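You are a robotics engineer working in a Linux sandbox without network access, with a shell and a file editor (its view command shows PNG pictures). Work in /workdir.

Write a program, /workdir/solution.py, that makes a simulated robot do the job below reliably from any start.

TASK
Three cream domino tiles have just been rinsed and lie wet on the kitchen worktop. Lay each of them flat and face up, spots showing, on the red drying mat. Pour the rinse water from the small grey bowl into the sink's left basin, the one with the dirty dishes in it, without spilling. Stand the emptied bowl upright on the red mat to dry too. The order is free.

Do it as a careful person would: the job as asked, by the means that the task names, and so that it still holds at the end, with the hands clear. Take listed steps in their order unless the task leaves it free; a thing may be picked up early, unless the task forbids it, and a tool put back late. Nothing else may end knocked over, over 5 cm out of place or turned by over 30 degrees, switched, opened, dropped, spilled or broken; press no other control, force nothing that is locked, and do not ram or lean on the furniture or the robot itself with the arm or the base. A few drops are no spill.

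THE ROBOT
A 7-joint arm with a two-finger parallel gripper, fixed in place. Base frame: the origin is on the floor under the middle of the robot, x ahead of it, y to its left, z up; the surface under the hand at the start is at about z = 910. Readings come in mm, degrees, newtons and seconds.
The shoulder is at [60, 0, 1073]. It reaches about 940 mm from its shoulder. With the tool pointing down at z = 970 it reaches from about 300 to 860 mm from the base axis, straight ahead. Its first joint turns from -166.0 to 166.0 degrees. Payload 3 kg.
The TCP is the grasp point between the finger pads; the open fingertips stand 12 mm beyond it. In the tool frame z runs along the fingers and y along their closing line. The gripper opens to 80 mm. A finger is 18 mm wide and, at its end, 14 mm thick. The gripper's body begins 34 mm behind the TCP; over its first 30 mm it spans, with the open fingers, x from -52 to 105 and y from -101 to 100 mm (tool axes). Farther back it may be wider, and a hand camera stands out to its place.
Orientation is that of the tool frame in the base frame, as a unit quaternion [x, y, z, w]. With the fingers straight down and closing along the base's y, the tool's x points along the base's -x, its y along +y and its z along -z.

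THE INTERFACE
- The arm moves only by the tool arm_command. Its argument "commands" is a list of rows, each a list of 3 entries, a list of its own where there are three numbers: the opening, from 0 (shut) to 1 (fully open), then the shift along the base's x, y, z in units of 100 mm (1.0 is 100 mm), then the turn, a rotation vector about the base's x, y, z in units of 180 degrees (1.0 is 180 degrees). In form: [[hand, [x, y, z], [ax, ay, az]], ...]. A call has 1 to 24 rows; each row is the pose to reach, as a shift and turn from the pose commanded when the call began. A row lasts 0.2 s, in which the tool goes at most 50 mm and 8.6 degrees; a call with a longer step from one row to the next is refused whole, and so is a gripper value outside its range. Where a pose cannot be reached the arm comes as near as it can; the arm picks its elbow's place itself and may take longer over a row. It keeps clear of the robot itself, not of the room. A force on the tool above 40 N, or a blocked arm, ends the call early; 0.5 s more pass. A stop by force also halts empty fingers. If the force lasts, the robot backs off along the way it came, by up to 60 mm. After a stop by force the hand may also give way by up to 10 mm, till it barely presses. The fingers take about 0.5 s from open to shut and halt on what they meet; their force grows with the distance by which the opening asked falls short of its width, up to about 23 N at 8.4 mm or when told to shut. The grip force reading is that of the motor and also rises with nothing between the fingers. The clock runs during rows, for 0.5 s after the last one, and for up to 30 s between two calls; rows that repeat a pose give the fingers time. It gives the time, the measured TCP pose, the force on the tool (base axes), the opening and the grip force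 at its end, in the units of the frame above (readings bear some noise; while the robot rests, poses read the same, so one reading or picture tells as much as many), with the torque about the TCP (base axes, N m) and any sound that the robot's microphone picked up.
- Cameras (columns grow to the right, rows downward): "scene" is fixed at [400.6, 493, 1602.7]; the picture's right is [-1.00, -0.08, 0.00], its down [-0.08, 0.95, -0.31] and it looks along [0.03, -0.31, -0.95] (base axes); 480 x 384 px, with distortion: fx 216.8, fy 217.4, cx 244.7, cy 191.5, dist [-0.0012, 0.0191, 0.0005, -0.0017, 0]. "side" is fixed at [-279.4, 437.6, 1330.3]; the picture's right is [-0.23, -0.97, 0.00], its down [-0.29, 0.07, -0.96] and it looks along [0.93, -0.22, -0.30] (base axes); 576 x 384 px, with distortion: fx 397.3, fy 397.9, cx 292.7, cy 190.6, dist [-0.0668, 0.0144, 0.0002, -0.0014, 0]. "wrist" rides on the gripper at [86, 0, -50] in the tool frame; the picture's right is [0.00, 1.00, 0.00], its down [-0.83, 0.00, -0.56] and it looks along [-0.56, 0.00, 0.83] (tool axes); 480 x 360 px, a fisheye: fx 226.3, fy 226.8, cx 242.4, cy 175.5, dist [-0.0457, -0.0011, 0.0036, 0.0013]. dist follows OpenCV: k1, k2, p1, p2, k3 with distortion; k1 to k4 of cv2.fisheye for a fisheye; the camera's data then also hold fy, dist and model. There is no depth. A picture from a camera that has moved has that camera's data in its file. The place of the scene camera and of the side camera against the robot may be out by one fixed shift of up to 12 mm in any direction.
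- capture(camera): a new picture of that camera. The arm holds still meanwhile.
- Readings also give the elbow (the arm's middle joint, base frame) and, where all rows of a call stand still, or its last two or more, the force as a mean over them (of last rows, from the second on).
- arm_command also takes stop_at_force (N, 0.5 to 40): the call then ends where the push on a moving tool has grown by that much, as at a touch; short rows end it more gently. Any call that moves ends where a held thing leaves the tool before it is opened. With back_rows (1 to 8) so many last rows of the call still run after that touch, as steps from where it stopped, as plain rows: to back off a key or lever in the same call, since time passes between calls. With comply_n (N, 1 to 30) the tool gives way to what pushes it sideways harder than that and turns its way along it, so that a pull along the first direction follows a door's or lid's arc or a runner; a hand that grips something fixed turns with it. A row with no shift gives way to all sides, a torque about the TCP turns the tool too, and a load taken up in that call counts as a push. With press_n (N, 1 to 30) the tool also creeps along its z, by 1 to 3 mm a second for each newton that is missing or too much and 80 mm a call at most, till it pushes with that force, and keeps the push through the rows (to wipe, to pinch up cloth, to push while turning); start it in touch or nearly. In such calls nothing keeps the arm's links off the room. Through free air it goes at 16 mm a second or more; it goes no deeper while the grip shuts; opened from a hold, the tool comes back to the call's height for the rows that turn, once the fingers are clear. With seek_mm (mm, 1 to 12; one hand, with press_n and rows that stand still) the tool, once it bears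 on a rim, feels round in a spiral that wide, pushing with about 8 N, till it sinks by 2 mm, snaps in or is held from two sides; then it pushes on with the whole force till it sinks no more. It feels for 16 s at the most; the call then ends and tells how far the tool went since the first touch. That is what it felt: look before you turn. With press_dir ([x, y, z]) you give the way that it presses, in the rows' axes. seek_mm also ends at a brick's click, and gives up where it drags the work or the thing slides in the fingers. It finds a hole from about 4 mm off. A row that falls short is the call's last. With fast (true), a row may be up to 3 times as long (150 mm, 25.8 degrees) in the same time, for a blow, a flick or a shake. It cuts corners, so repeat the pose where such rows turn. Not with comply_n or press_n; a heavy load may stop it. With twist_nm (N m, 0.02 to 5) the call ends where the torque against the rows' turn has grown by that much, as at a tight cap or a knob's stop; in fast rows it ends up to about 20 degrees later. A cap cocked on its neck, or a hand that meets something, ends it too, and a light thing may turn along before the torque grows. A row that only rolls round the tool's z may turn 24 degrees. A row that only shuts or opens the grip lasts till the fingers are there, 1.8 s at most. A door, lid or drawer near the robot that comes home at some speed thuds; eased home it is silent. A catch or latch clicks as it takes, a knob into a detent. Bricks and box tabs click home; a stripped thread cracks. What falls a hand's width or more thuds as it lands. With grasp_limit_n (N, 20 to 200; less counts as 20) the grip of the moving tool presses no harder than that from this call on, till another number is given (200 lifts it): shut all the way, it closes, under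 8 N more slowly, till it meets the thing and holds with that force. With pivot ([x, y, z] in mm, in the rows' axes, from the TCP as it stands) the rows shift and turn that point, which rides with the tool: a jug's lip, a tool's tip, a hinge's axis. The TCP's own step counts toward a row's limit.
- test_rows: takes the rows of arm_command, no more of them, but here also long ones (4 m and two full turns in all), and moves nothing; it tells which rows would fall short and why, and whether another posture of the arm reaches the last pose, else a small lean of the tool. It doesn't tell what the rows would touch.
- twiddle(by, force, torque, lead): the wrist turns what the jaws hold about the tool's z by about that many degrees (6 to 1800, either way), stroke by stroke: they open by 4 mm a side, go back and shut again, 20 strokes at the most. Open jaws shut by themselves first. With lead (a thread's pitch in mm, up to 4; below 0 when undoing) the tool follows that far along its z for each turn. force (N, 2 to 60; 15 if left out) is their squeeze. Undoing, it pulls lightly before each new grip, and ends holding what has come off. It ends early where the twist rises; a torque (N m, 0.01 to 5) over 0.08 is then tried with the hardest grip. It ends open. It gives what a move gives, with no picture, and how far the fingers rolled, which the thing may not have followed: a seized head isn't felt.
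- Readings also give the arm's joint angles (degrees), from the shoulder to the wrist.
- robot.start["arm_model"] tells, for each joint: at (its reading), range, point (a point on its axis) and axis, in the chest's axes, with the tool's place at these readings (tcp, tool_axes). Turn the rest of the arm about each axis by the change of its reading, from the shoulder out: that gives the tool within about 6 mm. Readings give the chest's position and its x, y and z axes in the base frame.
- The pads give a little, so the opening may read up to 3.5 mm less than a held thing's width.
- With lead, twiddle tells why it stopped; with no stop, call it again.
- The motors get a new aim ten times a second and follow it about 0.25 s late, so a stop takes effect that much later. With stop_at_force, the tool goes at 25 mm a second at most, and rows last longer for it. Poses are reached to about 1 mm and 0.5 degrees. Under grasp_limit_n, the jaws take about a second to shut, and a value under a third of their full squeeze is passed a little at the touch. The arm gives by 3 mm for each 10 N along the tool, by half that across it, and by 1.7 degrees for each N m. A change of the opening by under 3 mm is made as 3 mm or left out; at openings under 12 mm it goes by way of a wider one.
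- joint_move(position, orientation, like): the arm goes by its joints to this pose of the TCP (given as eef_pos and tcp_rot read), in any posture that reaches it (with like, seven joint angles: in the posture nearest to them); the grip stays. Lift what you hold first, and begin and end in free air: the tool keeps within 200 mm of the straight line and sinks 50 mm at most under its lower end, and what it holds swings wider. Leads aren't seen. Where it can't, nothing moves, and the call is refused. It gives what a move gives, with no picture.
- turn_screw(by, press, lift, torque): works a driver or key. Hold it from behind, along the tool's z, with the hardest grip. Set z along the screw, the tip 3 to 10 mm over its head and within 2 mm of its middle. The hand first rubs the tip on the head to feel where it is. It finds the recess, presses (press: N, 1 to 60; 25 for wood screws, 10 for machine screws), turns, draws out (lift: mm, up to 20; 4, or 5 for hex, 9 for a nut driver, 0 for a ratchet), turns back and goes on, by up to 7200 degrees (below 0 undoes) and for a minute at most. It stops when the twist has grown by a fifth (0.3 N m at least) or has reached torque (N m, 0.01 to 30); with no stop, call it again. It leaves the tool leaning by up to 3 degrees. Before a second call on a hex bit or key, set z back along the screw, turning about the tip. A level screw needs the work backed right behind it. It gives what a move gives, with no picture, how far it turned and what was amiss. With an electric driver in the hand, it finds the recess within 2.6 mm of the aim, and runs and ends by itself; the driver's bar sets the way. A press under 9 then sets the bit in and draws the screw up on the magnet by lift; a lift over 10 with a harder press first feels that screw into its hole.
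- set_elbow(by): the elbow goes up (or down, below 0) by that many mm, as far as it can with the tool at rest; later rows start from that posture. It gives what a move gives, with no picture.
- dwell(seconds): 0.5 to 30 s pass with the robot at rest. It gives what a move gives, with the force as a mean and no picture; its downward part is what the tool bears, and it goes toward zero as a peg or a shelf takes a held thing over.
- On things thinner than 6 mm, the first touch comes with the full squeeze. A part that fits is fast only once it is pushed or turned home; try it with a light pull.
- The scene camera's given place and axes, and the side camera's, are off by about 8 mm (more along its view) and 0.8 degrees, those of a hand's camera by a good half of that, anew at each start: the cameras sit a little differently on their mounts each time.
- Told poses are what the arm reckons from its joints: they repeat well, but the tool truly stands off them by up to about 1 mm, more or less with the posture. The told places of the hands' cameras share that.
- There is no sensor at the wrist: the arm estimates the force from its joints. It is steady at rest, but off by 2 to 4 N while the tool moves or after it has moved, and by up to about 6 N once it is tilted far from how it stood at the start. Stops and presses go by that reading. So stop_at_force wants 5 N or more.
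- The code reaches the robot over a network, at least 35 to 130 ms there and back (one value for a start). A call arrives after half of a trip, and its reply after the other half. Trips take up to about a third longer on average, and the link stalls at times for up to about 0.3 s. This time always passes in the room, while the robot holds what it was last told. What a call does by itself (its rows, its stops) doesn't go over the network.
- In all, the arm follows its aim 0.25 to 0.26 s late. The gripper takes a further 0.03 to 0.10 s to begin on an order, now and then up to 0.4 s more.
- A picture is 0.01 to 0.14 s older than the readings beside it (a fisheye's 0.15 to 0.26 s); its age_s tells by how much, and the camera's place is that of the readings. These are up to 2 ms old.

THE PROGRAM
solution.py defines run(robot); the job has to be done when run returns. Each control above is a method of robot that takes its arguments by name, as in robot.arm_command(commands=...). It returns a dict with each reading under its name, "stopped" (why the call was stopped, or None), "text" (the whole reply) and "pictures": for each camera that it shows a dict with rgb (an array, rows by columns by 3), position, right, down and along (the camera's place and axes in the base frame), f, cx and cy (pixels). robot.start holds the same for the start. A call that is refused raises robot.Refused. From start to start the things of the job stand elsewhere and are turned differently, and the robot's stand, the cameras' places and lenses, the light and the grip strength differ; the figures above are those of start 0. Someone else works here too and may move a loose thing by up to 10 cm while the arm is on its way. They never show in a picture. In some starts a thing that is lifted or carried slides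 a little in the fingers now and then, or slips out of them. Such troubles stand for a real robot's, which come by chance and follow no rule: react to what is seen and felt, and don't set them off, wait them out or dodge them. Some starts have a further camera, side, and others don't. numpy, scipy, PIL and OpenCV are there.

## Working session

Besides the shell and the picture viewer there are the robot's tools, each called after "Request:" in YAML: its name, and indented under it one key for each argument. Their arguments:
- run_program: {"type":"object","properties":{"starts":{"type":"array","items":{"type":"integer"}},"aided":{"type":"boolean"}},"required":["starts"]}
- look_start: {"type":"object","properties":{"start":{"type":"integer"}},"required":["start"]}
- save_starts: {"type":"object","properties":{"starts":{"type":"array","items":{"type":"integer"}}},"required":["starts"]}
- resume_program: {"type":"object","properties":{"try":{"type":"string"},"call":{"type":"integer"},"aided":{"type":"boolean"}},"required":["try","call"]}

Start 0 reads:
time: 0.0
eef_pos: [291.5, 388.0, 1218.2]
tcp_rot: [0.0, 1.0, 0.0, 0.0]
ft_force: [0.0, 0.0, 0.0]
wrist_torque: [0.0, 0.0, 0.0]
gripper_width: 80.0
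grip_force: 0.1
joint angles: [56.9, -19.6, 1.9, 117.8, 0.7, 81.7, 58.6]
elbow: [42.0, -22.0, 1397.7]
chest position: [0.0, -0.1, 1073.1]
chest axes: [[1.0, -0.0004, 0.0], [0.0004, 1.0, 0.0], [0.0, 0.0, 1.0]]
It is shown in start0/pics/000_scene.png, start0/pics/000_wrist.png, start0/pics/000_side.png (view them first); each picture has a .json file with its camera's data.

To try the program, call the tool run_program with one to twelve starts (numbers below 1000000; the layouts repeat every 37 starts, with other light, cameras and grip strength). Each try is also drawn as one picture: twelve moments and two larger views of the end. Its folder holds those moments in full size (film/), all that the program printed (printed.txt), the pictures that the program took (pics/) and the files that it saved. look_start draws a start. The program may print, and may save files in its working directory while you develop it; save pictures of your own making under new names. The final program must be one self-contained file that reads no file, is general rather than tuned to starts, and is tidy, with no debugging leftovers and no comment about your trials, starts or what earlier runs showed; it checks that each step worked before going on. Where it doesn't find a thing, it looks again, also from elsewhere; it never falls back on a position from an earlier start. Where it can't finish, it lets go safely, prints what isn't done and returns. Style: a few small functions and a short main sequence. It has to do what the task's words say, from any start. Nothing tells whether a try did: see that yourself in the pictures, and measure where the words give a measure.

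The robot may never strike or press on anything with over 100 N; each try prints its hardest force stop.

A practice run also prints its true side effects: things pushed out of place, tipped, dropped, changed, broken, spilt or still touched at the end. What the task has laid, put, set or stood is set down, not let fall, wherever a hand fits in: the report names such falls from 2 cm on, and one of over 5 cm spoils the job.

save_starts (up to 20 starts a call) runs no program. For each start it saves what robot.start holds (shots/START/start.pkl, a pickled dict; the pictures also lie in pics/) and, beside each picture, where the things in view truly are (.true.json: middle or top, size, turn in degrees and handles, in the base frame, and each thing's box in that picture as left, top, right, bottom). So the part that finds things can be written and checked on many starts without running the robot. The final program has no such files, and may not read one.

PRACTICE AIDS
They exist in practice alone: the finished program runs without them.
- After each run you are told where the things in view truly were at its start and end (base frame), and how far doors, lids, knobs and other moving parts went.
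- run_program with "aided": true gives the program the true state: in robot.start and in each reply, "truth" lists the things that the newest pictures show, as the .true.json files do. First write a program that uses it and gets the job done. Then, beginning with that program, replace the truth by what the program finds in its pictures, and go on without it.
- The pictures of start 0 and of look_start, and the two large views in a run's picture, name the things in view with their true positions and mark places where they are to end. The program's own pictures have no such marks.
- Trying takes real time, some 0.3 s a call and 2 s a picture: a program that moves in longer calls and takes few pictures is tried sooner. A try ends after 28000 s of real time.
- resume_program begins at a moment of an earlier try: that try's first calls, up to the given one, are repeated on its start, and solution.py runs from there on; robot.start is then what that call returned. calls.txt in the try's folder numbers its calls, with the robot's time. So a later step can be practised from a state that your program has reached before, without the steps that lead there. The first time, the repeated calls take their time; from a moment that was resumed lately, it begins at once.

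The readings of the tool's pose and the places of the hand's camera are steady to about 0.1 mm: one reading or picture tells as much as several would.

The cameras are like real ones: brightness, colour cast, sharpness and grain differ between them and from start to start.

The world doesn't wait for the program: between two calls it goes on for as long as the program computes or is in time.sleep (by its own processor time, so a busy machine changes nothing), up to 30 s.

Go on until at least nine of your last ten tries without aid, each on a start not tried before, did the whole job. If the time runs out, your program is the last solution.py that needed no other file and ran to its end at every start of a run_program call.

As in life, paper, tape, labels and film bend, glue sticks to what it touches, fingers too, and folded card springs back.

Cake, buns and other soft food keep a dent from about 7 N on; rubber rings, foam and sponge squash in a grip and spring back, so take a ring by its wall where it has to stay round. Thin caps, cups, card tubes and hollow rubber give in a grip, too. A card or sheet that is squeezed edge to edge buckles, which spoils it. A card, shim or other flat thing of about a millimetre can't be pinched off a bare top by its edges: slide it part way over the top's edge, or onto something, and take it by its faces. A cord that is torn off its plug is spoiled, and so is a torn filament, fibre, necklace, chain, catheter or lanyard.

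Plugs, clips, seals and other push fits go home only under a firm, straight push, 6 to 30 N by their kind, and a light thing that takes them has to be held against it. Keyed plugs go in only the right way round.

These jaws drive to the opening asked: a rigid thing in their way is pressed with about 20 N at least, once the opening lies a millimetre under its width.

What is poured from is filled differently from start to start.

```bash
cd /workdir; ls -laR . | head -50; cat start0/pics/*.json; nproc; free -g; python3 -c "import sys, numpy, scipy, cv2; print(sys.version, numpy.__version__, scipy.__version__, cv2.__version__)"
```

```text
.:
total 16
drwxr-xr-x  4 agent agent 4096 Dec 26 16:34 .
drwxr-xr-x 22 root  root  4096 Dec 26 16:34 ..
drwxr-xr-x  2 agent agent 4096 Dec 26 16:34 pics
drwxr-xr-x  3 agent agent 4096 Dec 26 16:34 start0

./pics:
total 8
drwxr-xr-x 2 agent agent 4096 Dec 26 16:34 .
drwxr-xr-x 4 agent agent 4096 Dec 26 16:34 ..

./start0:
total 12
drwxr-xr-x 3 agent agent 4096 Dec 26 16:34 .
drwxr-xr-x 4 agent agent 4096 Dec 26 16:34 ..
drwxr-xr-x 2 agent agent 4096 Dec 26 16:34 pics

./start0/pics:
total 768
drwxr-xr-x 2 agent agent   4096 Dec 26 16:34 .
drwxr-xr-x 3 agent agent   4096 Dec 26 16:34 ..
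-rw-r--r-- 1 agent agent    276 Jan  1  1970 000_scene.json
-rw-r--r-- 1 agent agent 249514 Jan  1  1970 000_scene.png
-rw-r--r-- 1 agent agent    276 Jan  1  1970 000_side.json
-rw-r--r-- 1 agent agent 293010 Jan  1  1970 000_side.png
-rw-r--r-- 1 agent agent    272 Jan  1  1970 000_wrist.json
-rw-r--r-- 1 agent agent 220880 Jan  1  1970 000_wrist.png
{"position": [400.6, 493.0, 1602.7], "right": [-0.9965, -0.0839, 0.0], "down": [-0.0796, 0.9462, -0.3138], "along": [0.0263, -0.3127, -0.9495], "f": 216.8, "cx": 244.7, "cy": 191.5, "fy": 217.4, "dist": [-0.0012, 0.0191, 0.0005, -0.0017, 0], "model": "radial", "age_s": 0.091}{"position": [-279.4, 437.6, 1330.3], "right": [-0.2322, -0.9727, 0.0], "down": [-0.2881, 0.0688, -0.9551], "along": [0.929, -0.2218, -0.2962], "f": 397.3, "cx": 292.7, "cy": 190.6, "fy": 397.9, "dist": [-0.0668, 0.0144, 0.0002, -0.0014, 0], "model": "radial", "age_s": 0.086}{"position": [205.1, 388.8, 1268.4], "right": [0.0007, 1.0, -0.0001], "down": [0.8278, -0.0006, 0.5611], "along": [0.5611, -0.0005, -0.8278], "f": 226.3, "cx": 242.4, "cy": 175.5, "fy": 226.8, "dist": [-0.0457, -0.0011, 0.0036, 0.0013], "model": "fisheye", "age_s": 0.256}2
               total        used        free      shared  buff/cache   available
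Mem:               3           0           3           0           0           3
Swap:              0           0           0
3.13.15 (main, Aug  5 2026, 12:25:43) [GCC 15.3.0] 2.3.5 1.16.1 4.12.0
```

View /workdir/start0/pics/000_scene.png

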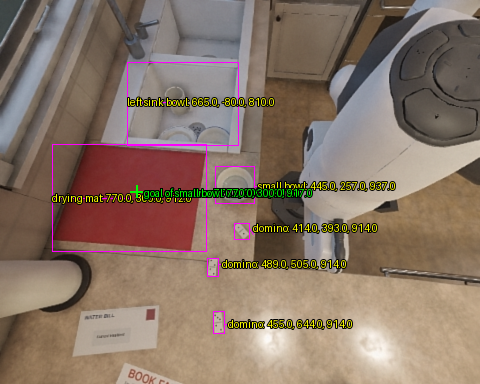

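View /workdir/start0/pics/000_wrist.png

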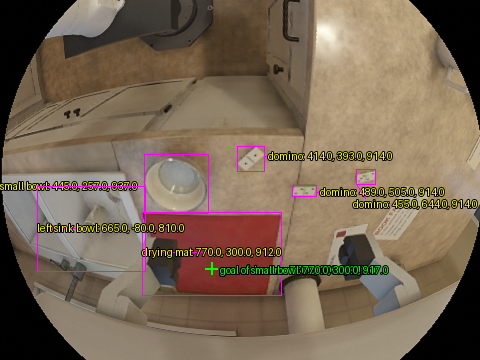

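View /workdir/start0/pics/000_side.png

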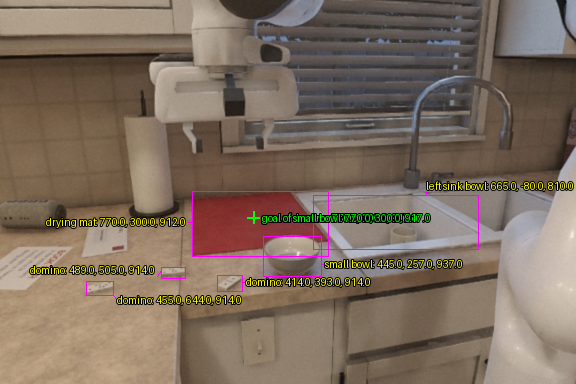

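Request:
save_starts:
  starts: [0,1,2,3,4,5,6,7,8,9,10,11,12,13,14,15,16,17,18,19]

```text
shots/0: start.pkl, pics/000_scene.true.json, pics/000_wrist.true.json, pics/000_side.true.json
shots/1: start.pkl, pics/000_scene.true.json, pics/000_wrist.true.json, pics/000_side.true.json
shots/2: start.pkl, pics/000_scene.true.json, pics/000_wrist.true.json, pics/000_side.true.json
shots/3: start.pkl, pics/000_scene.true.json, pics/000_wrist.true.json, pics/000_side.true.json
shots/4: start.pkl, pics/000_scene.true.json, pics/000_wrist.true.json, pics/000_side.true.json
shots/5: start.pkl, pics/000_scene.true.json, pics/000_wrist.true.json, pics/000_side.true.json
shots/6: start.pkl, pics/000_scene.true.json, pics/000_wrist.true.json, pics/000_side.true.json
shots/7: start.pkl, pics/000_scene.true.json, pics/000_wrist.true.json, pics/000_side.true.json
shots/8: start.pkl, pics/000_scene.true.json, pics/000_wrist.true.json, pics/000_side.true.json
shots/9: start.pkl, pics/000_scene.true.json, pics/000_wrist.true.json, pics/000_side.true.json
shots/10: start.pkl, pics/000_scene.true.json, pics/000_wrist.true.json, pics/000_side.true.json
shots/11: start.pkl, pics/000_scene.true.json, pics/000_wrist.true.json, pics/000_side.true.json
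shots/12: start.pkl, pics/000_scene.true.json, pics/000_wrist.true.json, pics/000_side.true.json
shots/13: start.pkl, pics/000_scene.true.json, pics/000_wrist.true.json, pics/000_side.true.json
shots/14: start.pkl, pics/000_scene.true.json, pics/000_wrist.true.json, pics/000_side.true.json
shots/15: start.pkl, pics/000_scene.true.json, pics/000_wrist.true.json, pics/000_side.true.json
shots/16: start.pkl, pics/000_scene.true.json, pics/000_wrist.true.json, pics/000_side.true.json
shots/17: start.pkl, pics/000_scene.true.json, pics/000_wrist.true.json, pics/000_side.true.json
shots/18: start.pkl, pics/000_scene.true.json, pics/000_wrist.true.json, pics/000_side.true.json
shots/19: start.pkl, pics/000_scene.true.json, pics/000_wrist.true.json, pics/000_side.true.json
```

```bash
cd /workdir; ls -R shots/0; cat shots/0/pics/000_scene.true.json; echo; python3 -c "
import pickle
s=pickle.load(open('shots/0/start.pkl','rb'))
for k,v in s.items():
    if k=='pictures':
        for c,p in v.items():
            print(c,{a:(b if a!='rgb' else b.shape) for a,b in p.items()})
    else: print(k,repr(v))
"
```

```text
shots/0:
pics
start.pkl

shots/0/pics:
000_scene.json
000_scene.png
000_scene.true.json
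000_side.json
000_side.png
000_side.true.json
000_wrist.json
000_wrist.png
000_wrist.true.json
{"time_s": 0.0, "things": [{"name": "domino", "centre": [414.0, 393.0, 914.0], "size": [24.0, 48.0, 8.0], "yaw": 45.0, "tilt": 0, "foot_top_z": [910.0, 918.0], "box": [234, 223, 249, 239]}, {"name": "drying mat", "centre": [770.0, 300.0, 912.0], "size": [420.0, 330.0, 4.0], "yaw": 180.0, "tilt": 0, "foot_top_z": [910.0, 914.0], "box": [52, 144, 206, 251]}, {"name": "domino", "centre": [489.0, 505.0, 914.0], "size": [24.0, 48.0, 8.0], "yaw": 180.0, "tilt": 0, "foot_top_z": [910.0, 918.0], "box": [207, 258, 218, 276]}, {"name": "domino", "centre": [455.0, 644.0, 914.0], "size": [24.0, 48.0, 8.0], "yaw": -167.0, "tilt": 0, "foot_top_z": [910.0, 918.0], "box": [213, 311, 224, 333]}, {"name": "small bowl", "centre": [445.0, 257.0, 937.0], "size": [120.0, 120.0, 53.0], "yaw": -44.0, "tilt": 0, "foot_top_z": [910.0, 963.0], "box": [215, 166, 254, 203]}, {"name": "left sink bowl", "centre": [665.0, -80.0, 810.0], "size": [376.0, 380.0, 200.0], "yaw": -90.0, "tilt": 0, "foot_top_z": [710.0, 910.0], "box": [127, 62, 238, 145]}]}
stopped None
text 'time: 0.0\neef_pos: [291.5, 388.0, 1218.2]\ntcp_rot: [0.0, 1.0, 0.0, 0.0]\nft_force: [0.0, 0.0, 0.0]\nwrist_torque: [0.0, 0.0, 0.0]\ngripper_width: 80.0\ngrip_force: 0.1\njoint angles: [56.9, -19.6, 1.9, 117.8, 0.7, 81.7, 58.6]\nelbow: [42.0, -22.0, 1397.7]\nchest position: [0.0, -0.1, 1073.1]\nchest axes: [[1.0, -0.0004, 0.0], [0.0004, 1.0, 0.0], [0.0, 0.0, 1.0]]'
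time 0.0
eef_pos [291.5, 388.0, 1218.2]
tcp_rot [0.0, 1.0, 0.0, 0.0]
ft_force [0.0, 0.0, 0.0]
wrist_torque [0.0, 0.0, 0.0]
gripper_width 80.0
grip_force 0.1
joint angles [56.9, -19.6, 1.9, 117.8, 0.7, 81.7, 58.6]
elbow [42.0, -22.0, 1397.7]
chest position [0.0, -0.1, 1073.1]
chest axes [[1.0, -0.0004, 0.0], [0.0004, 1.0, 0.0], [0.0, 0.0, 1.0]]
scene {'position': array([ 400.6,  493. , 1602.7]), 'right': array([-0.9965, -0.0839,  0.    ]), 'down': array([-0.0796,  0.9462, -0.3138]), 'along': array([ 0.0263, -0.3127, -0.9495]), 'f': 216.8, 'cx': 244.7, 'cy': 191.5, 'fy': 217.4, 'dist': array([-0.0012,  0.0191,  0.0005, -0.0017,  0.    ]), 'model': 'radial', 'age_s': 0.091, 'rgb': (384, 480, 3)}
wrist {'position': array([ 205.1,  388.8, 1268.4]), 'right': array([ 7.e-04,  1.e+00, -1.e-04]), 'down': array([ 8.278e-01, -6.000e-04,  5.611e-01]), 'along': array([ 5.611e-01, -5.000e-04, -8.278e-01]), 'f': 226.3, 'cx': 242.4, 'cy': 175.5, 'fy': 226.8, 'dist': array([-0.0457, -0.0011,  0.0036,  0.0013]), 'model': 'fisheye', 'age_s': 0.256, 'rgb': (360, 480, 3)}
side {'position': array([-279.4,  437.6, 1330.3]), 'right': array([-0.2322, -0.9727,  0.    ]), 'down': array([-0.2881,  0.0688, -0.9551]), 'along': array([ 0.929 , -0.2218, -0.2962]), 'f': 397.3, 'cx': 292.7, 'cy': 190.6, 'fy': 397.9, 'dist': array([-0.0668,  0.0144,  0.0002, -0.0014,  0.    ]), 'model': 'radial', 'age_s': 0.086, 'rgb': (384, 576, 3)}
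arm_model {'at': [56.87, -19.56, 1.91, 117.79, 0.71, 81.74, 58.57], 'range': [[-164.0, 164.0], [-99.0, 99.0], [-164.0, 164.0], [6.0, 174.0], [-164.0, 164.0], [-33.0, 179.0], [-209.0, 119.0]], 'point': [[60.0, 0.0, 0.0], [60.0, 0.0, 0.0], [2.2, -88.6, 297.8], [42.3, -22.0, 325.4], [245.8, 312.9, 351.9], [245.8, 312.9, 351.9], [291.6, 388.1, 245.0]], 'axis': [[0.0, 0.0, 1.0], [-0.8375, 0.5465, 0.0], [-0.1829, -0.2803, 0.9423], [-0.8542, 0.5198, -0.0112], [0.5158, 0.8446, -0.1434], [-0.8533, 0.5214, 0.0011], [-0.0008, 0.0008, -1.0]], 'slides': [False, False, False, False, False, False, False], 'tcp': [291.5, 388.2, 145.0], 'tool_axes': [[-1.0, -0.0001, 0.0008], [-0.0001, 1.0, 0.0008], [-0.0008, 0.0008, -1.0]]}
```

```bash
cd /workdir; cat > summ.py <<'E'
import pickle,json,sys,glob,os
for n in sorted(int(os.path.basename(d)) for d in glob.glob('shots/*')):
    s=pickle.load(open(f'shots/{n}/start.pkl','rb'))
    th={}
    for f in glob.glob(f'shots/{n}/pics/*.true.json'):
        for t in json.load(open(f))['things']:
            th[(t['name'],tuple(t['centre']))]=t
    print('==',n,s['eef_pos'],s['tcp_rot'],list(s['pictures']),'scene',s['pictures']['scene']['position'],s['pictures']['scene']['along'],s['pictures']['scene']['f'], 'chest',s['chest position'])
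    for k in sorted(th):
        t=th[k]; print('   ',t['name'],t['centre'],t['size'],t['yaw'],t['tilt'],t['foot_top_z'], {a:b for a,b in t.items() if a not in('name','centre','size','yaw','tilt','foot_top_z','box')})
E
python3 summ.py
python3 -c "
from PIL import Image
for cam,(w,h) in dict(scene=(480,384),wrist=(480,360)).items():
  for b in range(2):
    im=Image.new('RGB',(w*4,h*3))
    for i in range(10):
        im.paste(Image.open(f'shots/{b*10+i}/pics/000_{cam}.png'),(i%4*w,i//4*h))
    im.save(f'/tmp/m_{cam}{b}.png')
"
```

```text
== 0 [291.5, 388.0, 1218.2] [0.0, 1.0, 0.0, 0.0] ['scene', 'wrist', 'side'] scene [ 400.6  493.  1602.7] [ 0.0263 -0.3127 -0.9495] 216.8 chest [0.0, -0.1, 1073.1]
    domino [414.0, 393.0, 914.0] [24.0, 48.0, 8.0] 45.0 0 [910.0, 918.0] {}
    domino [455.0, 644.0, 914.0] [24.0, 48.0, 8.0] -167.0 0 [910.0, 918.0] {}
    domino [489.0, 505.0, 914.0] [24.0, 48.0, 8.0] 180.0 0 [910.0, 918.0] {}
    drying mat [770.0, 300.0, 912.0] [420.0, 330.0, 4.0] 180.0 0 [910.0, 914.0] {}
    left sink bowl [665.0, -80.0, 810.0] [376.0, 380.0, 200.0] -90.0 0 [710.0, 910.0] {}
    small bowl [445.0, 257.0, 937.0] [120.0, 120.0, 53.0] -44.0 0 [910.0, 963.0] {}
== 1 [208.3, 519.6, 1220.6] [0.001, 1.0, -0.001, 0.0] ['scene', 'wrist', 'side'] scene [ 227.3 -635.2 1608.8] [ 0.3244  0.6595 -0.6781] 198.6 chest [-0.1, -0.2, 1073.0]
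    domino [422.0, 402.0, 914.0] [24.0, 48.0, 8.0] 24.0 0 [910.0, 918.0] {}
    domino [489.0, 505.0, 914.0] [24.0, 48.0, 8.0] -180.0 0 [910.0, 918.0] {}
    domino [670.0, 544.0, 914.0] [24.0, 48.0, 8.0] 79.0 0 [910.0, 918.0] {}
    drying mat [770.0, 300.0, 912.0] [420.0, 330.0, 4.0] -180.0 0 [910.0, 914.0] {}
    juice jug [150.0, 803.0, 970.0] [132.0, 90.0, 120.0] -20.0 0 [910.0, 1030.0] {'handles': [[204.0, 783.0, 977.0]]}
    left sink bowl [665.0, -80.0, 810.0] [376.0, 380.0, 200.0] -90.0 0 [710.0, 910.0] {}
    small bowl [428.0, 204.0, 937.0] [120.0, 120.0, 53.0] 33.0 0 [910.0, 963.0] {}
== 2 [334.7, 361.8, 1223.1] [0.001, 1.0, 0.0, 0.0] ['scene', 'wrist', 'side'] scene [ 399.2 -485.2 1607.2] [-0.0362  0.6609 -0.7496] 193.3 chest [0.0, 0.0, 1073.0]
    domino [402.0, 655.0, 914.0] [24.0, 48.0, 8.0] -37.0 0 [910.0, 918.0] {}
    domino [415.0, 376.0, 914.0] [24.0, 48.0, 8.0] 148.0 0 [910.0, 918.0] {}
    domino [489.0, 505.0, 914.0] [24.0, 48.0, 8.0] 180.0 0 [910.0, 918.0] {}
    drying mat [770.0, 300.0, 912.0] [420.0, 330.0, 4.0] 180.0 0 [910.0, 914.0] {}
    left sink bowl [665.0, -80.0, 810.0] [376.0, 380.0, 200.0] -90.0 0 [710.0, 910.0] {}
    small bowl [440.0, 221.0, 937.0] [120.0, 120.0, 53.0] -32.0 0 [910.0, 963.0] {}
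== 3 [320.8, 248.0, 1244.9] [0.0, 1.0, 0.0, 0.0] ['scene', 'wrist', 'side'] scene [ 400.5  634.2 1448. ] [ 0.0211 -0.7032 -0.7107] 196.2 chest [0.1, -0.1, 1073.0]
    domino [350.0, 397.0, 914.0] [24.0, 48.0, 8.0] 72.0 0 [910.0, 918.0] {}
    domino [439.0, 505.0, 914.0] [24.0, 48.0, 8.0] 180.0 0 [910.0, 918.0] {}
    domino [510.0, 539.0, 914.0] [24.0, 48.0, 8.0] 5.0 0 [910.0, 918.0] {}
    drying mat [720.0, 300.0, 912.0] [420.0, 330.0, 4.0] 180.0 0 [910.0, 914.0] {}
    left sink bowl [615.0, -80.0, 810.0] [376.0, 380.0, 200.0] -90.0 0 [710.0, 910.0] {}
    small bowl [403.0, 292.0, 937.0] [120.0, 120.0, 53.0] 78.0 0 [910.0, 963.0] {}
== 4 [156.2, 477.6, 1243.3] [0.001, 1.0, 0.0, -0.001] ['scene', 'wrist', 'side'] scene [ 226.4 -485.  1608.5] [ 0.2824  0.6676 -0.6889] 243.6 chest [-0.0, 0.0, 1073.0]
    domino [331.0, 439.0, 914.0] [24.0, 48.0, 8.0] -1.0 0 [910.0, 918.0] {}
    domino [352.0, 605.0, 914.0] [24.0, 48.0, 8.0] -150.0 0 [910.0, 918.0] {}
    domino [439.0, 505.0, 914.0] [24.0, 48.0, 8.0] 180.0 0 [910.0, 918.0] {}
    drying mat [720.0, 300.0, 912.0] [420.0, 330.0, 4.0] 180.0 0 [910.0, 914.0] {}
    juice jug [100.0, 803.0, 970.0] [132.0, 90.0, 120.0] -20.0 0 [910.0, 1030.0] {'handles': [[155.0, 783.0, 977.0]]}
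    left sink bowl [615.0, -80.0, 810.0] [376.0, 380.0, 200.0] -90.0 0 [710.0, 910.0] {}
    small bowl [408.0, 211.0, 937.0] [120.0, 120.0, 53.0] 42.0 0 [910.0, 963.0] {}
== 5 [389.2, -44.1, 1212.7] [0.0, 1.0, 0.0, 0.0] ['scene', 'wrist', 'side'] scene [ 401.   490.  1603.9] [ 0.0405 -0.4462 -0.894 ] 163.1 chest [-0.1, 0.0, 1073.0]
    domino [439.0, 555.0, 914.0] [24.0, 48.0, 8.0] -180.0 0 [910.0, 918.0] {}
    domino [468.0, 483.0, 914.0] [24.0, 48.0, 8.0] 124.0 0 [910.0, 918.0] {}
    domino [487.0, 650.0, 914.0] [24.0, 48.0, 8.0] -142.0 0 [910.0, 918.0] {}
    drying mat [720.0, 350.0, 912.0] [420.0, 330.0, 4.0] -180.0 0 [910.0, 914.0] {}Traceback (most recent call last):
  File "/workdir/summ.py", line 10, in <module>
    t=th[k]; print('   ',t['name'],t['centre'],t['size'],t['yaw'],t['tilt'],t['foot_top_z'], {a:b for a,b in t.items() if a not in('name','centre','size','yaw','tilt','foot_top_z','box')})
                                               ~^^^^^^^^
KeyError: 'size'
```

View /tmp/m_scene0.png

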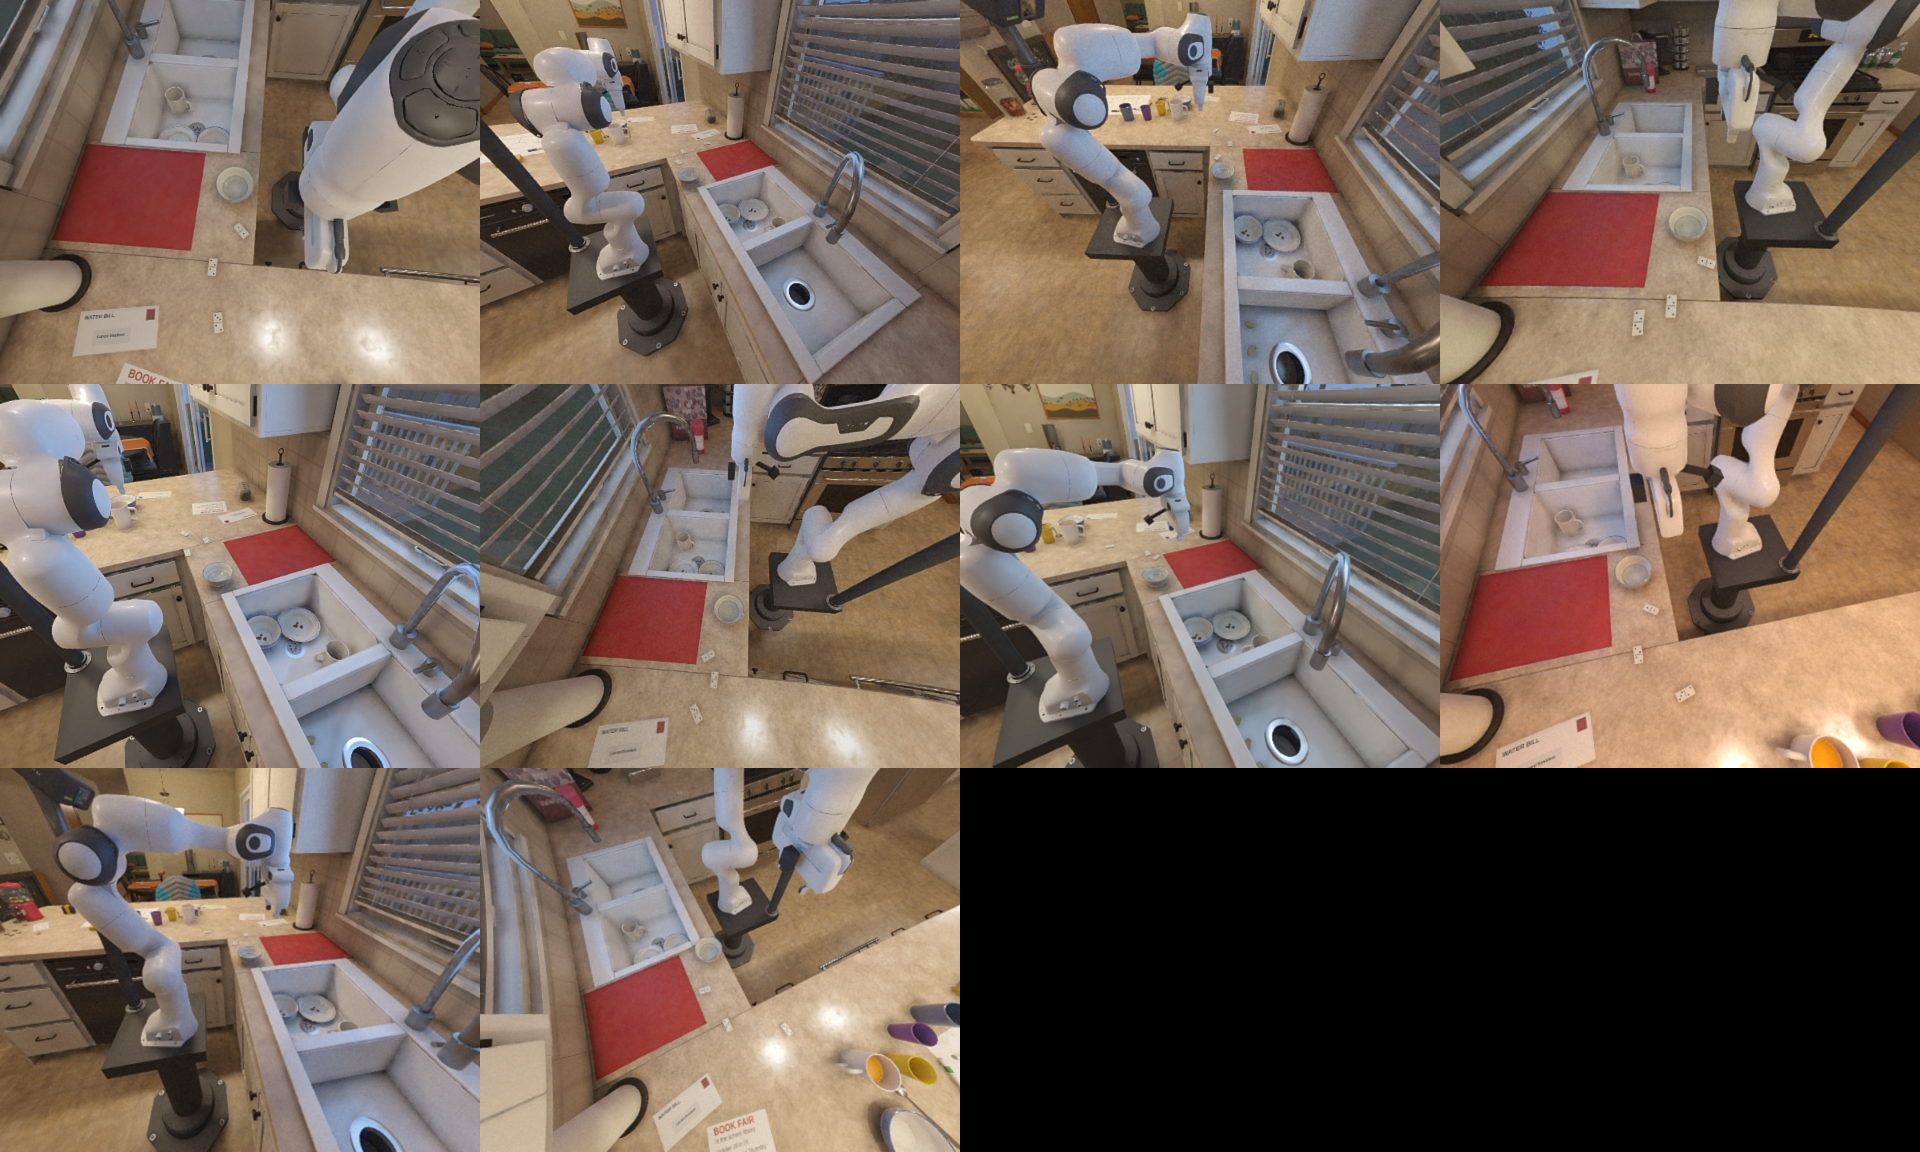

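```bash
cd /workdir; cat > summ.py <<'E'
import pickle,json,sys,glob,os
for n in sorted(int(os.path.basename(d)) for d in glob.glob('shots/*')):
    if len(sys.argv)>1 and n<int(sys.argv[1]): continue
    s=pickle.load(open(f'shots/{n}/start.pkl','rb'))
    th={}
    for f in glob.glob(f'shots/{n}/pics/*.true.json'):
        for t in json.load(open(f))['things']:
            th[(t['name'],tuple(t.get('centre',t.get('top',[0]))))]=t
    o=f"{n} eef{[round(v) for v in s['eef_pos']]} {'S' if 'side' in s['pictures'] else '-'} "
    for k in sorted(th):
        t=th[k]
        if t['name']=='domino': o+=f" D{[round(v) for v in t['centre']]}{t['yaw']:.0f}"+(f"t{t['tilt']}" if t['tilt'] else '')
        elif t['name']=='drying mat': o+=f" M{[round(v) for v in t['centre'][:2]]}{t['yaw']:.0f}"
        elif t['name']=='small bowl': o+=f" B{[round(v) for v in t['centre'][:2]]}"+(str(t['size']) if t['size']!=[120,120,53] else '')
        elif t['name']=='left sink bowl': o+=f" S{[round(v) for v in t['centre'][:2]]}"
        else: o+=f" {t['name']}{[round(v) for v in k[1]]}"
    print(o)
E
python3 summ.py; grep -h -o '{"name": "[a-z ]*", "[^c][^}]*}' shots/*/pics/*.true.json | head -3
```

```text
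0 eef[292, 388, 1218] S  D[414, 393, 914]45 D[455, 644, 914]-167 D[489, 505, 914]180 M[770, 300]180 S[665, -80] B[445, 257]
1 eef[208, 520, 1221] S  D[422, 402, 914]24 D[489, 505, 914]-180 D[670, 544, 914]79 M[770, 300]-180 juice jug[150, 803, 970] S[665, -80] B[428, 204]
2 eef[335, 362, 1223] S  D[402, 655, 914]-37 D[415, 376, 914]148 D[489, 505, 914]180 M[770, 300]180 S[665, -80] B[440, 221]
3 eef[321, 248, 1245] S  D[350, 397, 914]72 D[439, 505, 914]180 D[510, 539, 914]5 M[720, 300]180 S[615, -80] B[403, 292]
4 eef[156, 478, 1243] S  D[331, 439, 914]-1 D[352, 605, 914]-150 D[439, 505, 914]180 M[720, 300]180 juice jug[100, 803, 970] S[615, -80] B[408, 211]
5 eef[389, -44, 1213] S  D[439, 555, 914]-180 D[468, 483, 914]124 D[487, 650, 914]-142 M[720, 350]-180 faucet spout[740, -317, 1191] S[615, -30] B[406, 313]
6 eef[490, 197, 1189] S  D[262, 715, 914]-90 D[439, 555, 914]-180 D[469, 493, 914]-47 M[720, 350]-180 S[615, -30] B[414, 286]
7 eef[358, 284, 1266] S  D[380, 578, 914]-75 D[435, 327, 914]55 D[489, 455, 914]-180 M[770, 250]-180 S[665, -130] B[469, 201]
8 eef[448, 52, 1214] S  D[203, 595, 914]102 D[354, 406, 914]164 D[439, 505, 914]-180 M[720, 300]-180 S[615, -80] B[402, 210]
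9 eef[78, 396, 1285] S  D[187, 770, 914]-173 D[389, 655, 914]180 D[416, 490, 914]80 M[670, 450]180 S[565, 70] B[330, 341]
10 eef[373, -53, 1277] S  D[489, 555, 914]-180 D[491, 418, 914]179 D[694, 570, 914]-5 M[770, 350]-180 S[665, -30] B[453, 279]
11 eef[287, 268, 1206] S  D[363, 418, 914]34 D[389, 505, 914]180 D[457, 613, 914]73 M[670, 300]180 S[565, -80] B[333, 221]
12 eef[516, 86, 1275] S  D[275, 600, 914]-143 D[439, 505, 914]180 D[472, 391, 914]-158 M[720, 300]180 S[615, -80] B[379, 207]
13 eef[393, 190, 1232] S  D[351, 688, 914]1 D[439, 555, 914]-180 D[445, 418, 914]147 M[720, 350]-180 S[615, -30] B[429, 250]
14 eef[445, 30, 1201] S  D[291, 677, 914]10 D[364, 389, 914]46 D[389, 455, 914]180 M[670, 250]180 S[565, -130] B[348, 197]
15 eef[165, 534, 1222] S  D[405, 556, 914]91 D[422, 322, 914]-39 D[439, 505, 914]180 M[720, 300]180 juice jug[100, 803, 970] S[615, -80] B[432, 221]
16 eef[435, 47, 1282] S  D[363, 727, 914]-17 D[439, 505, 914]-180 D[468, 436, 914]-156 M[720, 300]-180 S[615, -80] B[416, 290]
17 eef[407, -2, 1286] S  D[373, 531, 914]-158 D[439, 505, 914]180 D[469, 436, 914]-67 M[720, 300]180 S[615, -80] B[387, 226]
18 eef[239, 301, 1289] S  D[345, 491, 914]-40 D[380, 639, 914]52 D[439, 555, 914]180 M[720, 350]180 S[615, -30] B[394, 300]
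19 eef[408, 211, 1187] S  disposal switch[347, 340, 767] D[439, 505, 914]180 D[447, 324, 914]-81 D[663, 556, 914]-10 M[720, 300]180 S[615, -80] B[393, 207]
```

View /tmp/m_wrist0.png

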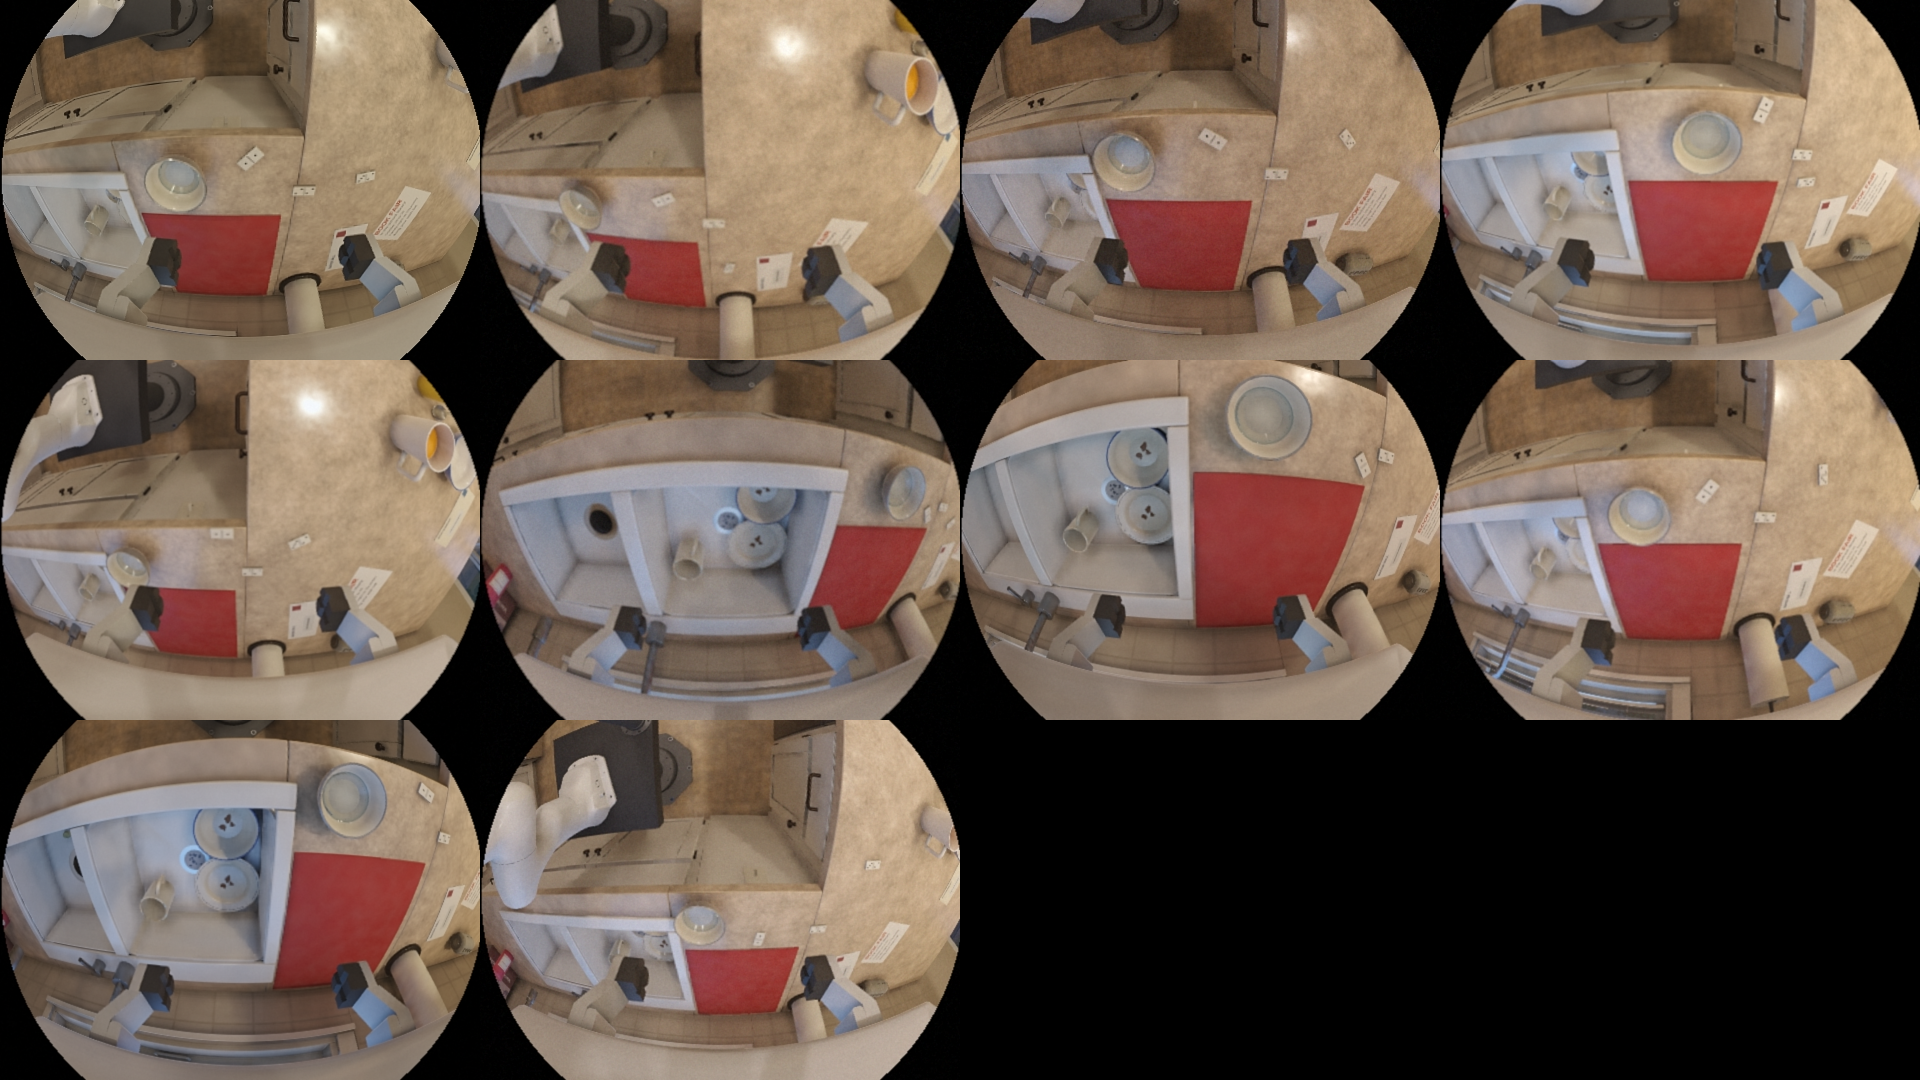

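```bash
mkdir -p /workdir/dev; cd /workdir/dev; cat > geo.py <<'E'
import numpy as np, cv2, pickle, json, glob
def axes(p): return np.array([p['right'],p['down'],p['along']],float)
def project(p,P):
    q=(np.asarray(P,float)-np.asarray(p['position'],float))@axes(p).T
    k=p['dist']
    if p['model']=='fisheye':
        r=np.hypot(q[...,0],q[...,1])+1e-9
        t=np.arctan2(r,q[...,2]); t2=t*t
        d=t*(1+t2*(k[0]+t2*(k[1]+t2*(k[2]+t2*k[3]))))/r
        x,y=q[...,0]*d,q[...,1]*d
    else:
        z=np.maximum(q[...,2],1e-3)
        a,b=q[...,0]/z,q[...,1]/z; r2=a*a+b*b
        s=1+r2*(k[0]+r2*(k[1]+r2*k[4]))
        x=a*s+2*k[2]*a*b+k[3]*(r2+2*a*a); y=b*s+k[2]*(r2+2*b*b)+2*k[3]*a*b
    return np.stack([p['f']*x+p['cx'],p['fy']*y+p['cy']],-1)
def ray(p,uv):
    uv=np.asarray(uv,float).reshape(-1,1,2)
    K=np.array([[p['f'],0,p['cx']],[0,p['fy'],p['cy']],[0,0,1]])
    n=(cv2.fisheye.undistortPoints(uv,K,np.array(p['dist'],float)) if p['model']=='fisheye' else cv2.undistortPoints(uv,K,np.array(p['dist'],float))).reshape(-1,2)
    d=np.c_[n,np.ones(len(n))]@axes(p)
    return d/np.linalg.norm(d,axis=1,keepdims=True)
def onplane(p,uv,z):
    d=ray(p,uv); o=np.asarray(p['position'],float)
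    return o+d*((z-o[2])/d[:,2])[:,None]
def top(p,x0,x1,y0,y1,z,mm=1.0):
    # picture with x up, y left
    X,Y=np.meshgrid(np.arange(x1,x0,-mm),np.arange(y1,y0,-mm),indexing='ij')
    uv=project(p,np.stack([X,Y,np.full_like(X,z,dtype=float)],-1)).astype(np.float32)
    return cv2.remap(p['rgb'],uv[...,0],uv[...,1],cv2.INTER_CUBIC)
def load(n): return pickle.load(open(f'/workdir/shots/{n}/start.pkl','rb'))
def loadpic(path):
    p=json.load(open(path[:-4]+'.json')); p['rgb']=cv2.imread(path)[...,::-1].copy(); return p
def save(path,im): cv2.imwrite(path,im[...,::-1])
E
python3 -c "
from geo import *
a=top(load(3)['pictures']['wrist'],100,1000,-400,1000,914,1.5)
b=top(load(8)['pictures']['wrist'],100,1000,-400,1000,914,1.5)
c=top(load(7)['pictures']['scene'],150,1050,-450,950,914,1.5)
d=top(load(4)['pictures']['wrist'],-100,800,-200,1200,914,1.5)
save('/tmp/a.png',np.vstack([np.hstack([a,b]),np.hstack([c,d])]))
"
```

```text
(no output)
```

View /tmp/a.png

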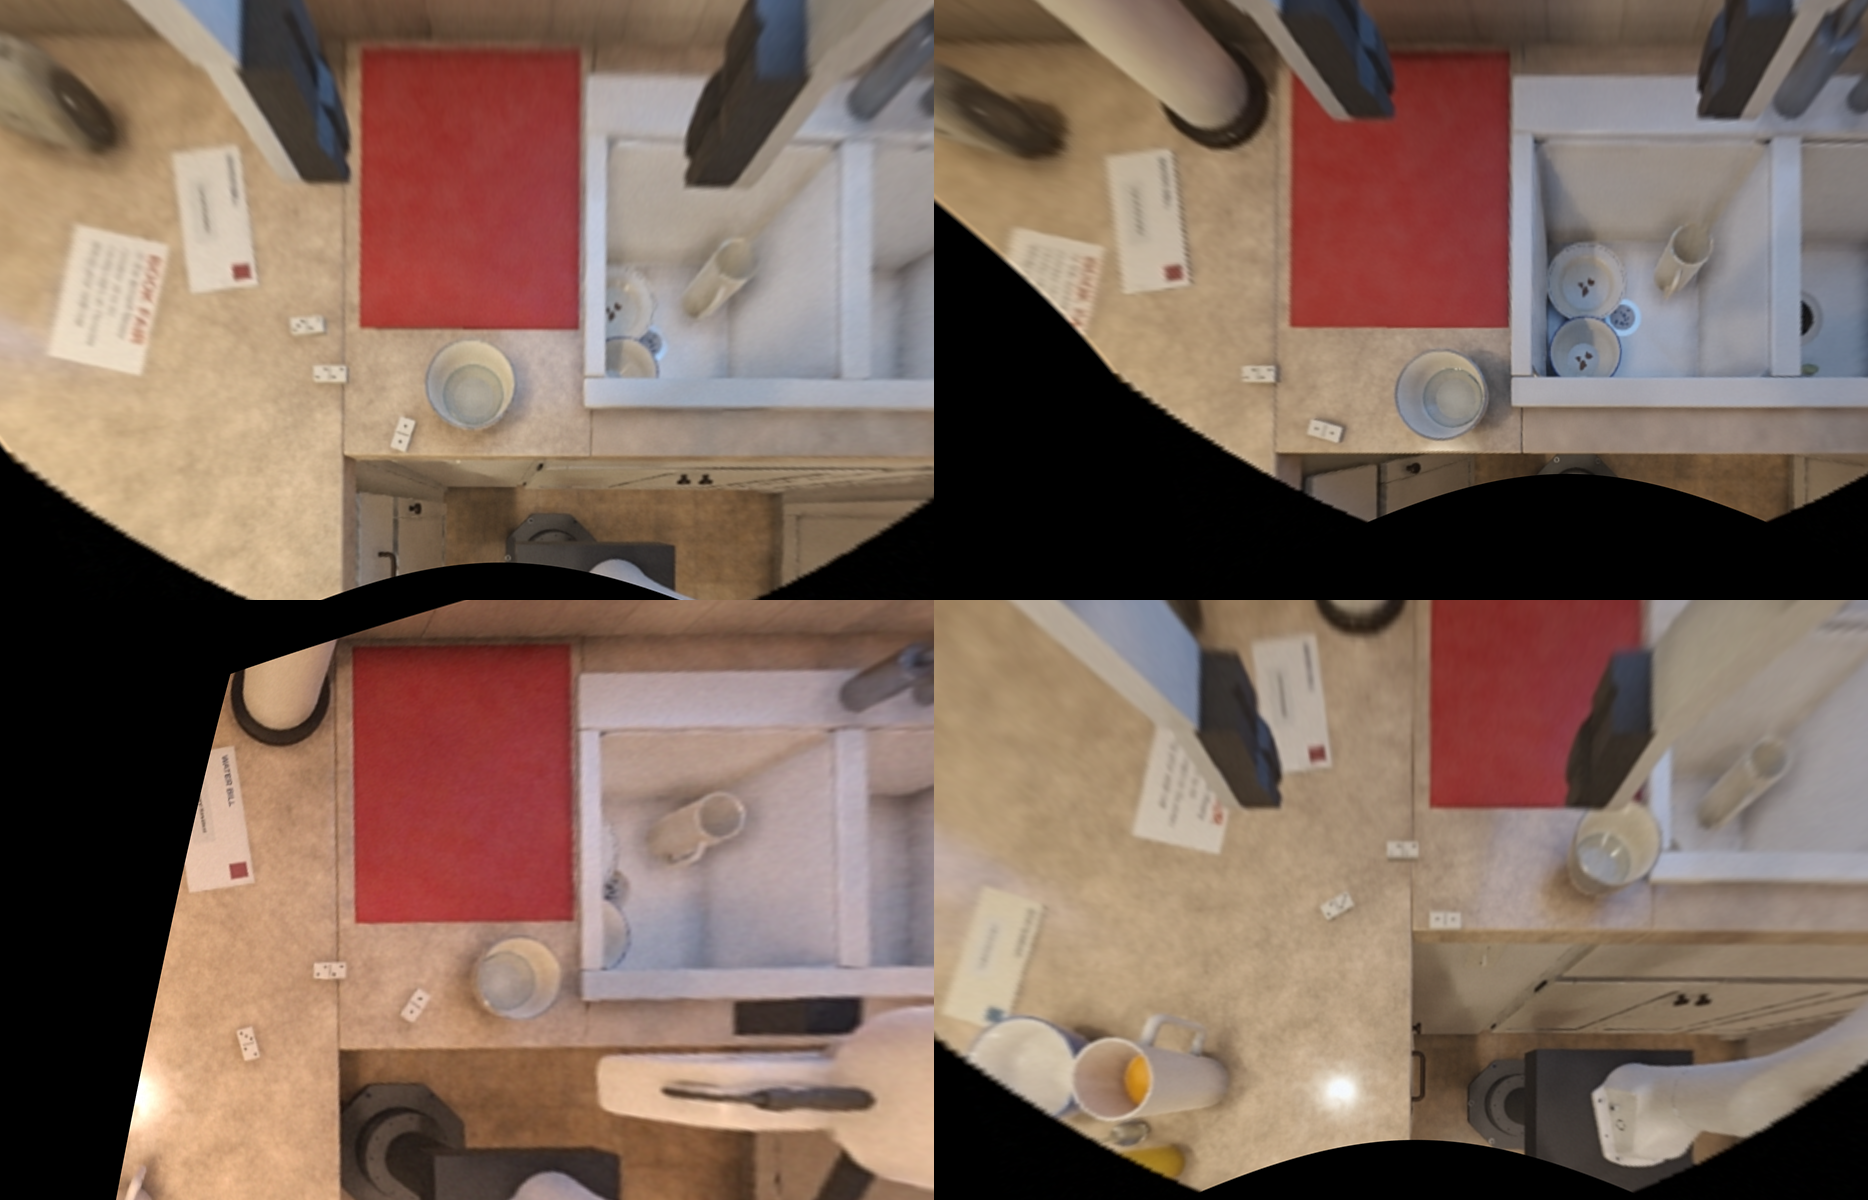

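```bash
cd /workdir/dev; cat > base.py <<'E'
import numpy as np, cv2, pickle, time
from scipy.spatial.transform import Rotation as Rot
R0=Rot.from_quat([0,1,0,0])
def down(yaw): return Rot.from_euler('z',yaw,degrees=True)*R0
class Arm:
    def __init__(s,robot):
        s.r=robot; s.grip=1.0; s.take(robot.start); s.n=0
    def take(s,rep):
        s.rep=rep; s.p=np.array(rep['eef_pos'],float); s.R=Rot.from_quat(rep['tcp_rot']); return rep
    def rows(s,p,R,step=45,turn=8,grip=None):
        d=np.asarray(p,float)-s.p; w=(R*s.R.inv()).as_rotvec(degrees=True)
        n=max(1,int(np.ceil(max(np.linalg.norm(d)/step,np.linalg.norm(w)/turn))))
        g=s.grip if grip is None else grip
        return [[g,list(d*k/n/100),list(w*k/n/180)] for k in range(1,n+1)]
    def move(s,p,R=None,step=45,turn=8,grip=None,**kw):
        R=s.R if R is None else R
        if grip is not None: s.grip=grip
        for _ in range(20):
            rows=s.rows(p,R,step,turn)
            rep=s.take(s.r.arm_command(commands=rows[:24],**kw))
            if len(rows)<=24 or rep['stopped']: break
        print('move',np.round(p),'->',s.p,'rot err',round(np.degrees((R*s.R.inv()).magnitude()),1),rep['stopped'],'F',rep['ft_force'],'T',rep['wrist_torque'],'w',rep['gripper_width'],'j',rep['joint angles'],'t',rep['time'])
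        return rep
    def hand(s,g,n=3,**kw):
        s.grip=g
        rep=s.take(s.r.arm_command(commands=[[g,[0,0,0],[0,0,0]]]*n,**kw))
        print('hand',g,rep['gripper_width'],rep['grip_force'],rep['ft_force'],rep['wrist_torque'],s.p)
        return rep
    def look(s,cam='wrist'):
        rep=s.r.capture(camera=cam)
        return rep['pictures'][cam]
def truth(rep,name): return [t for t in (rep['truth']['things'] if isinstance(rep['truth'],dict) else rep['truth']) if t['name']==name]
E
cat > e1.py <<'E'
def run(robot):
    a=Arm(robot)
    print(robot.start['truth'])
    B=np.array(truth(robot.start,'small bowl')[0]['centre'])
    rep=a.move([400,300,1200],down(0))
    print(rep.keys(), rep.get('pictures',{}).keys()); print(rep['text'])
    rep=robot.capture(camera='wrist'); print(rep.keys()); print(rep['text'])
    # straight above
    tilt=Rot.from_euler('y',34,degrees=True)
    a.move([B[0]+20,B[1],1100],down(0)); a.look()
    a.move([B[0]+30,B[1],1020],down(0)); a.look()
    # side views of the bowl: camera low, looking along -y
    for z,t in((1000,20),(1010,40)):
        R=Rot.from_euler('x',-t,degrees=True)*down(-90)
        a.move([B[0],B[1]+130,z+40],R); a.move([B[0],B[1]+130,z],R); a.look()
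    a.move([B[0],B[1]+130,1100],down(0)); 
    for D in truth(robot.start,'domino'):
        c=D['centre']
        a.move([c[0],c[1],1050],down(0)); a.look()
        a.move([c[0],c[1],980],down(0)); a.look()
        a.move([c[0],c[1],1050],down(0))
    a.move([500,-50,1150],down(0)); a.look()
    a.move([450,300,1200],Rot.from_euler('y',-40,degrees=True)*down(0)); a.look()
    a.move([400,450,1200],Rot.from_euler('y',-40,degrees=True)*down(0)); a.look()
E
cat base.py e1.py > ../solution.py
```

```text
(no output)
```

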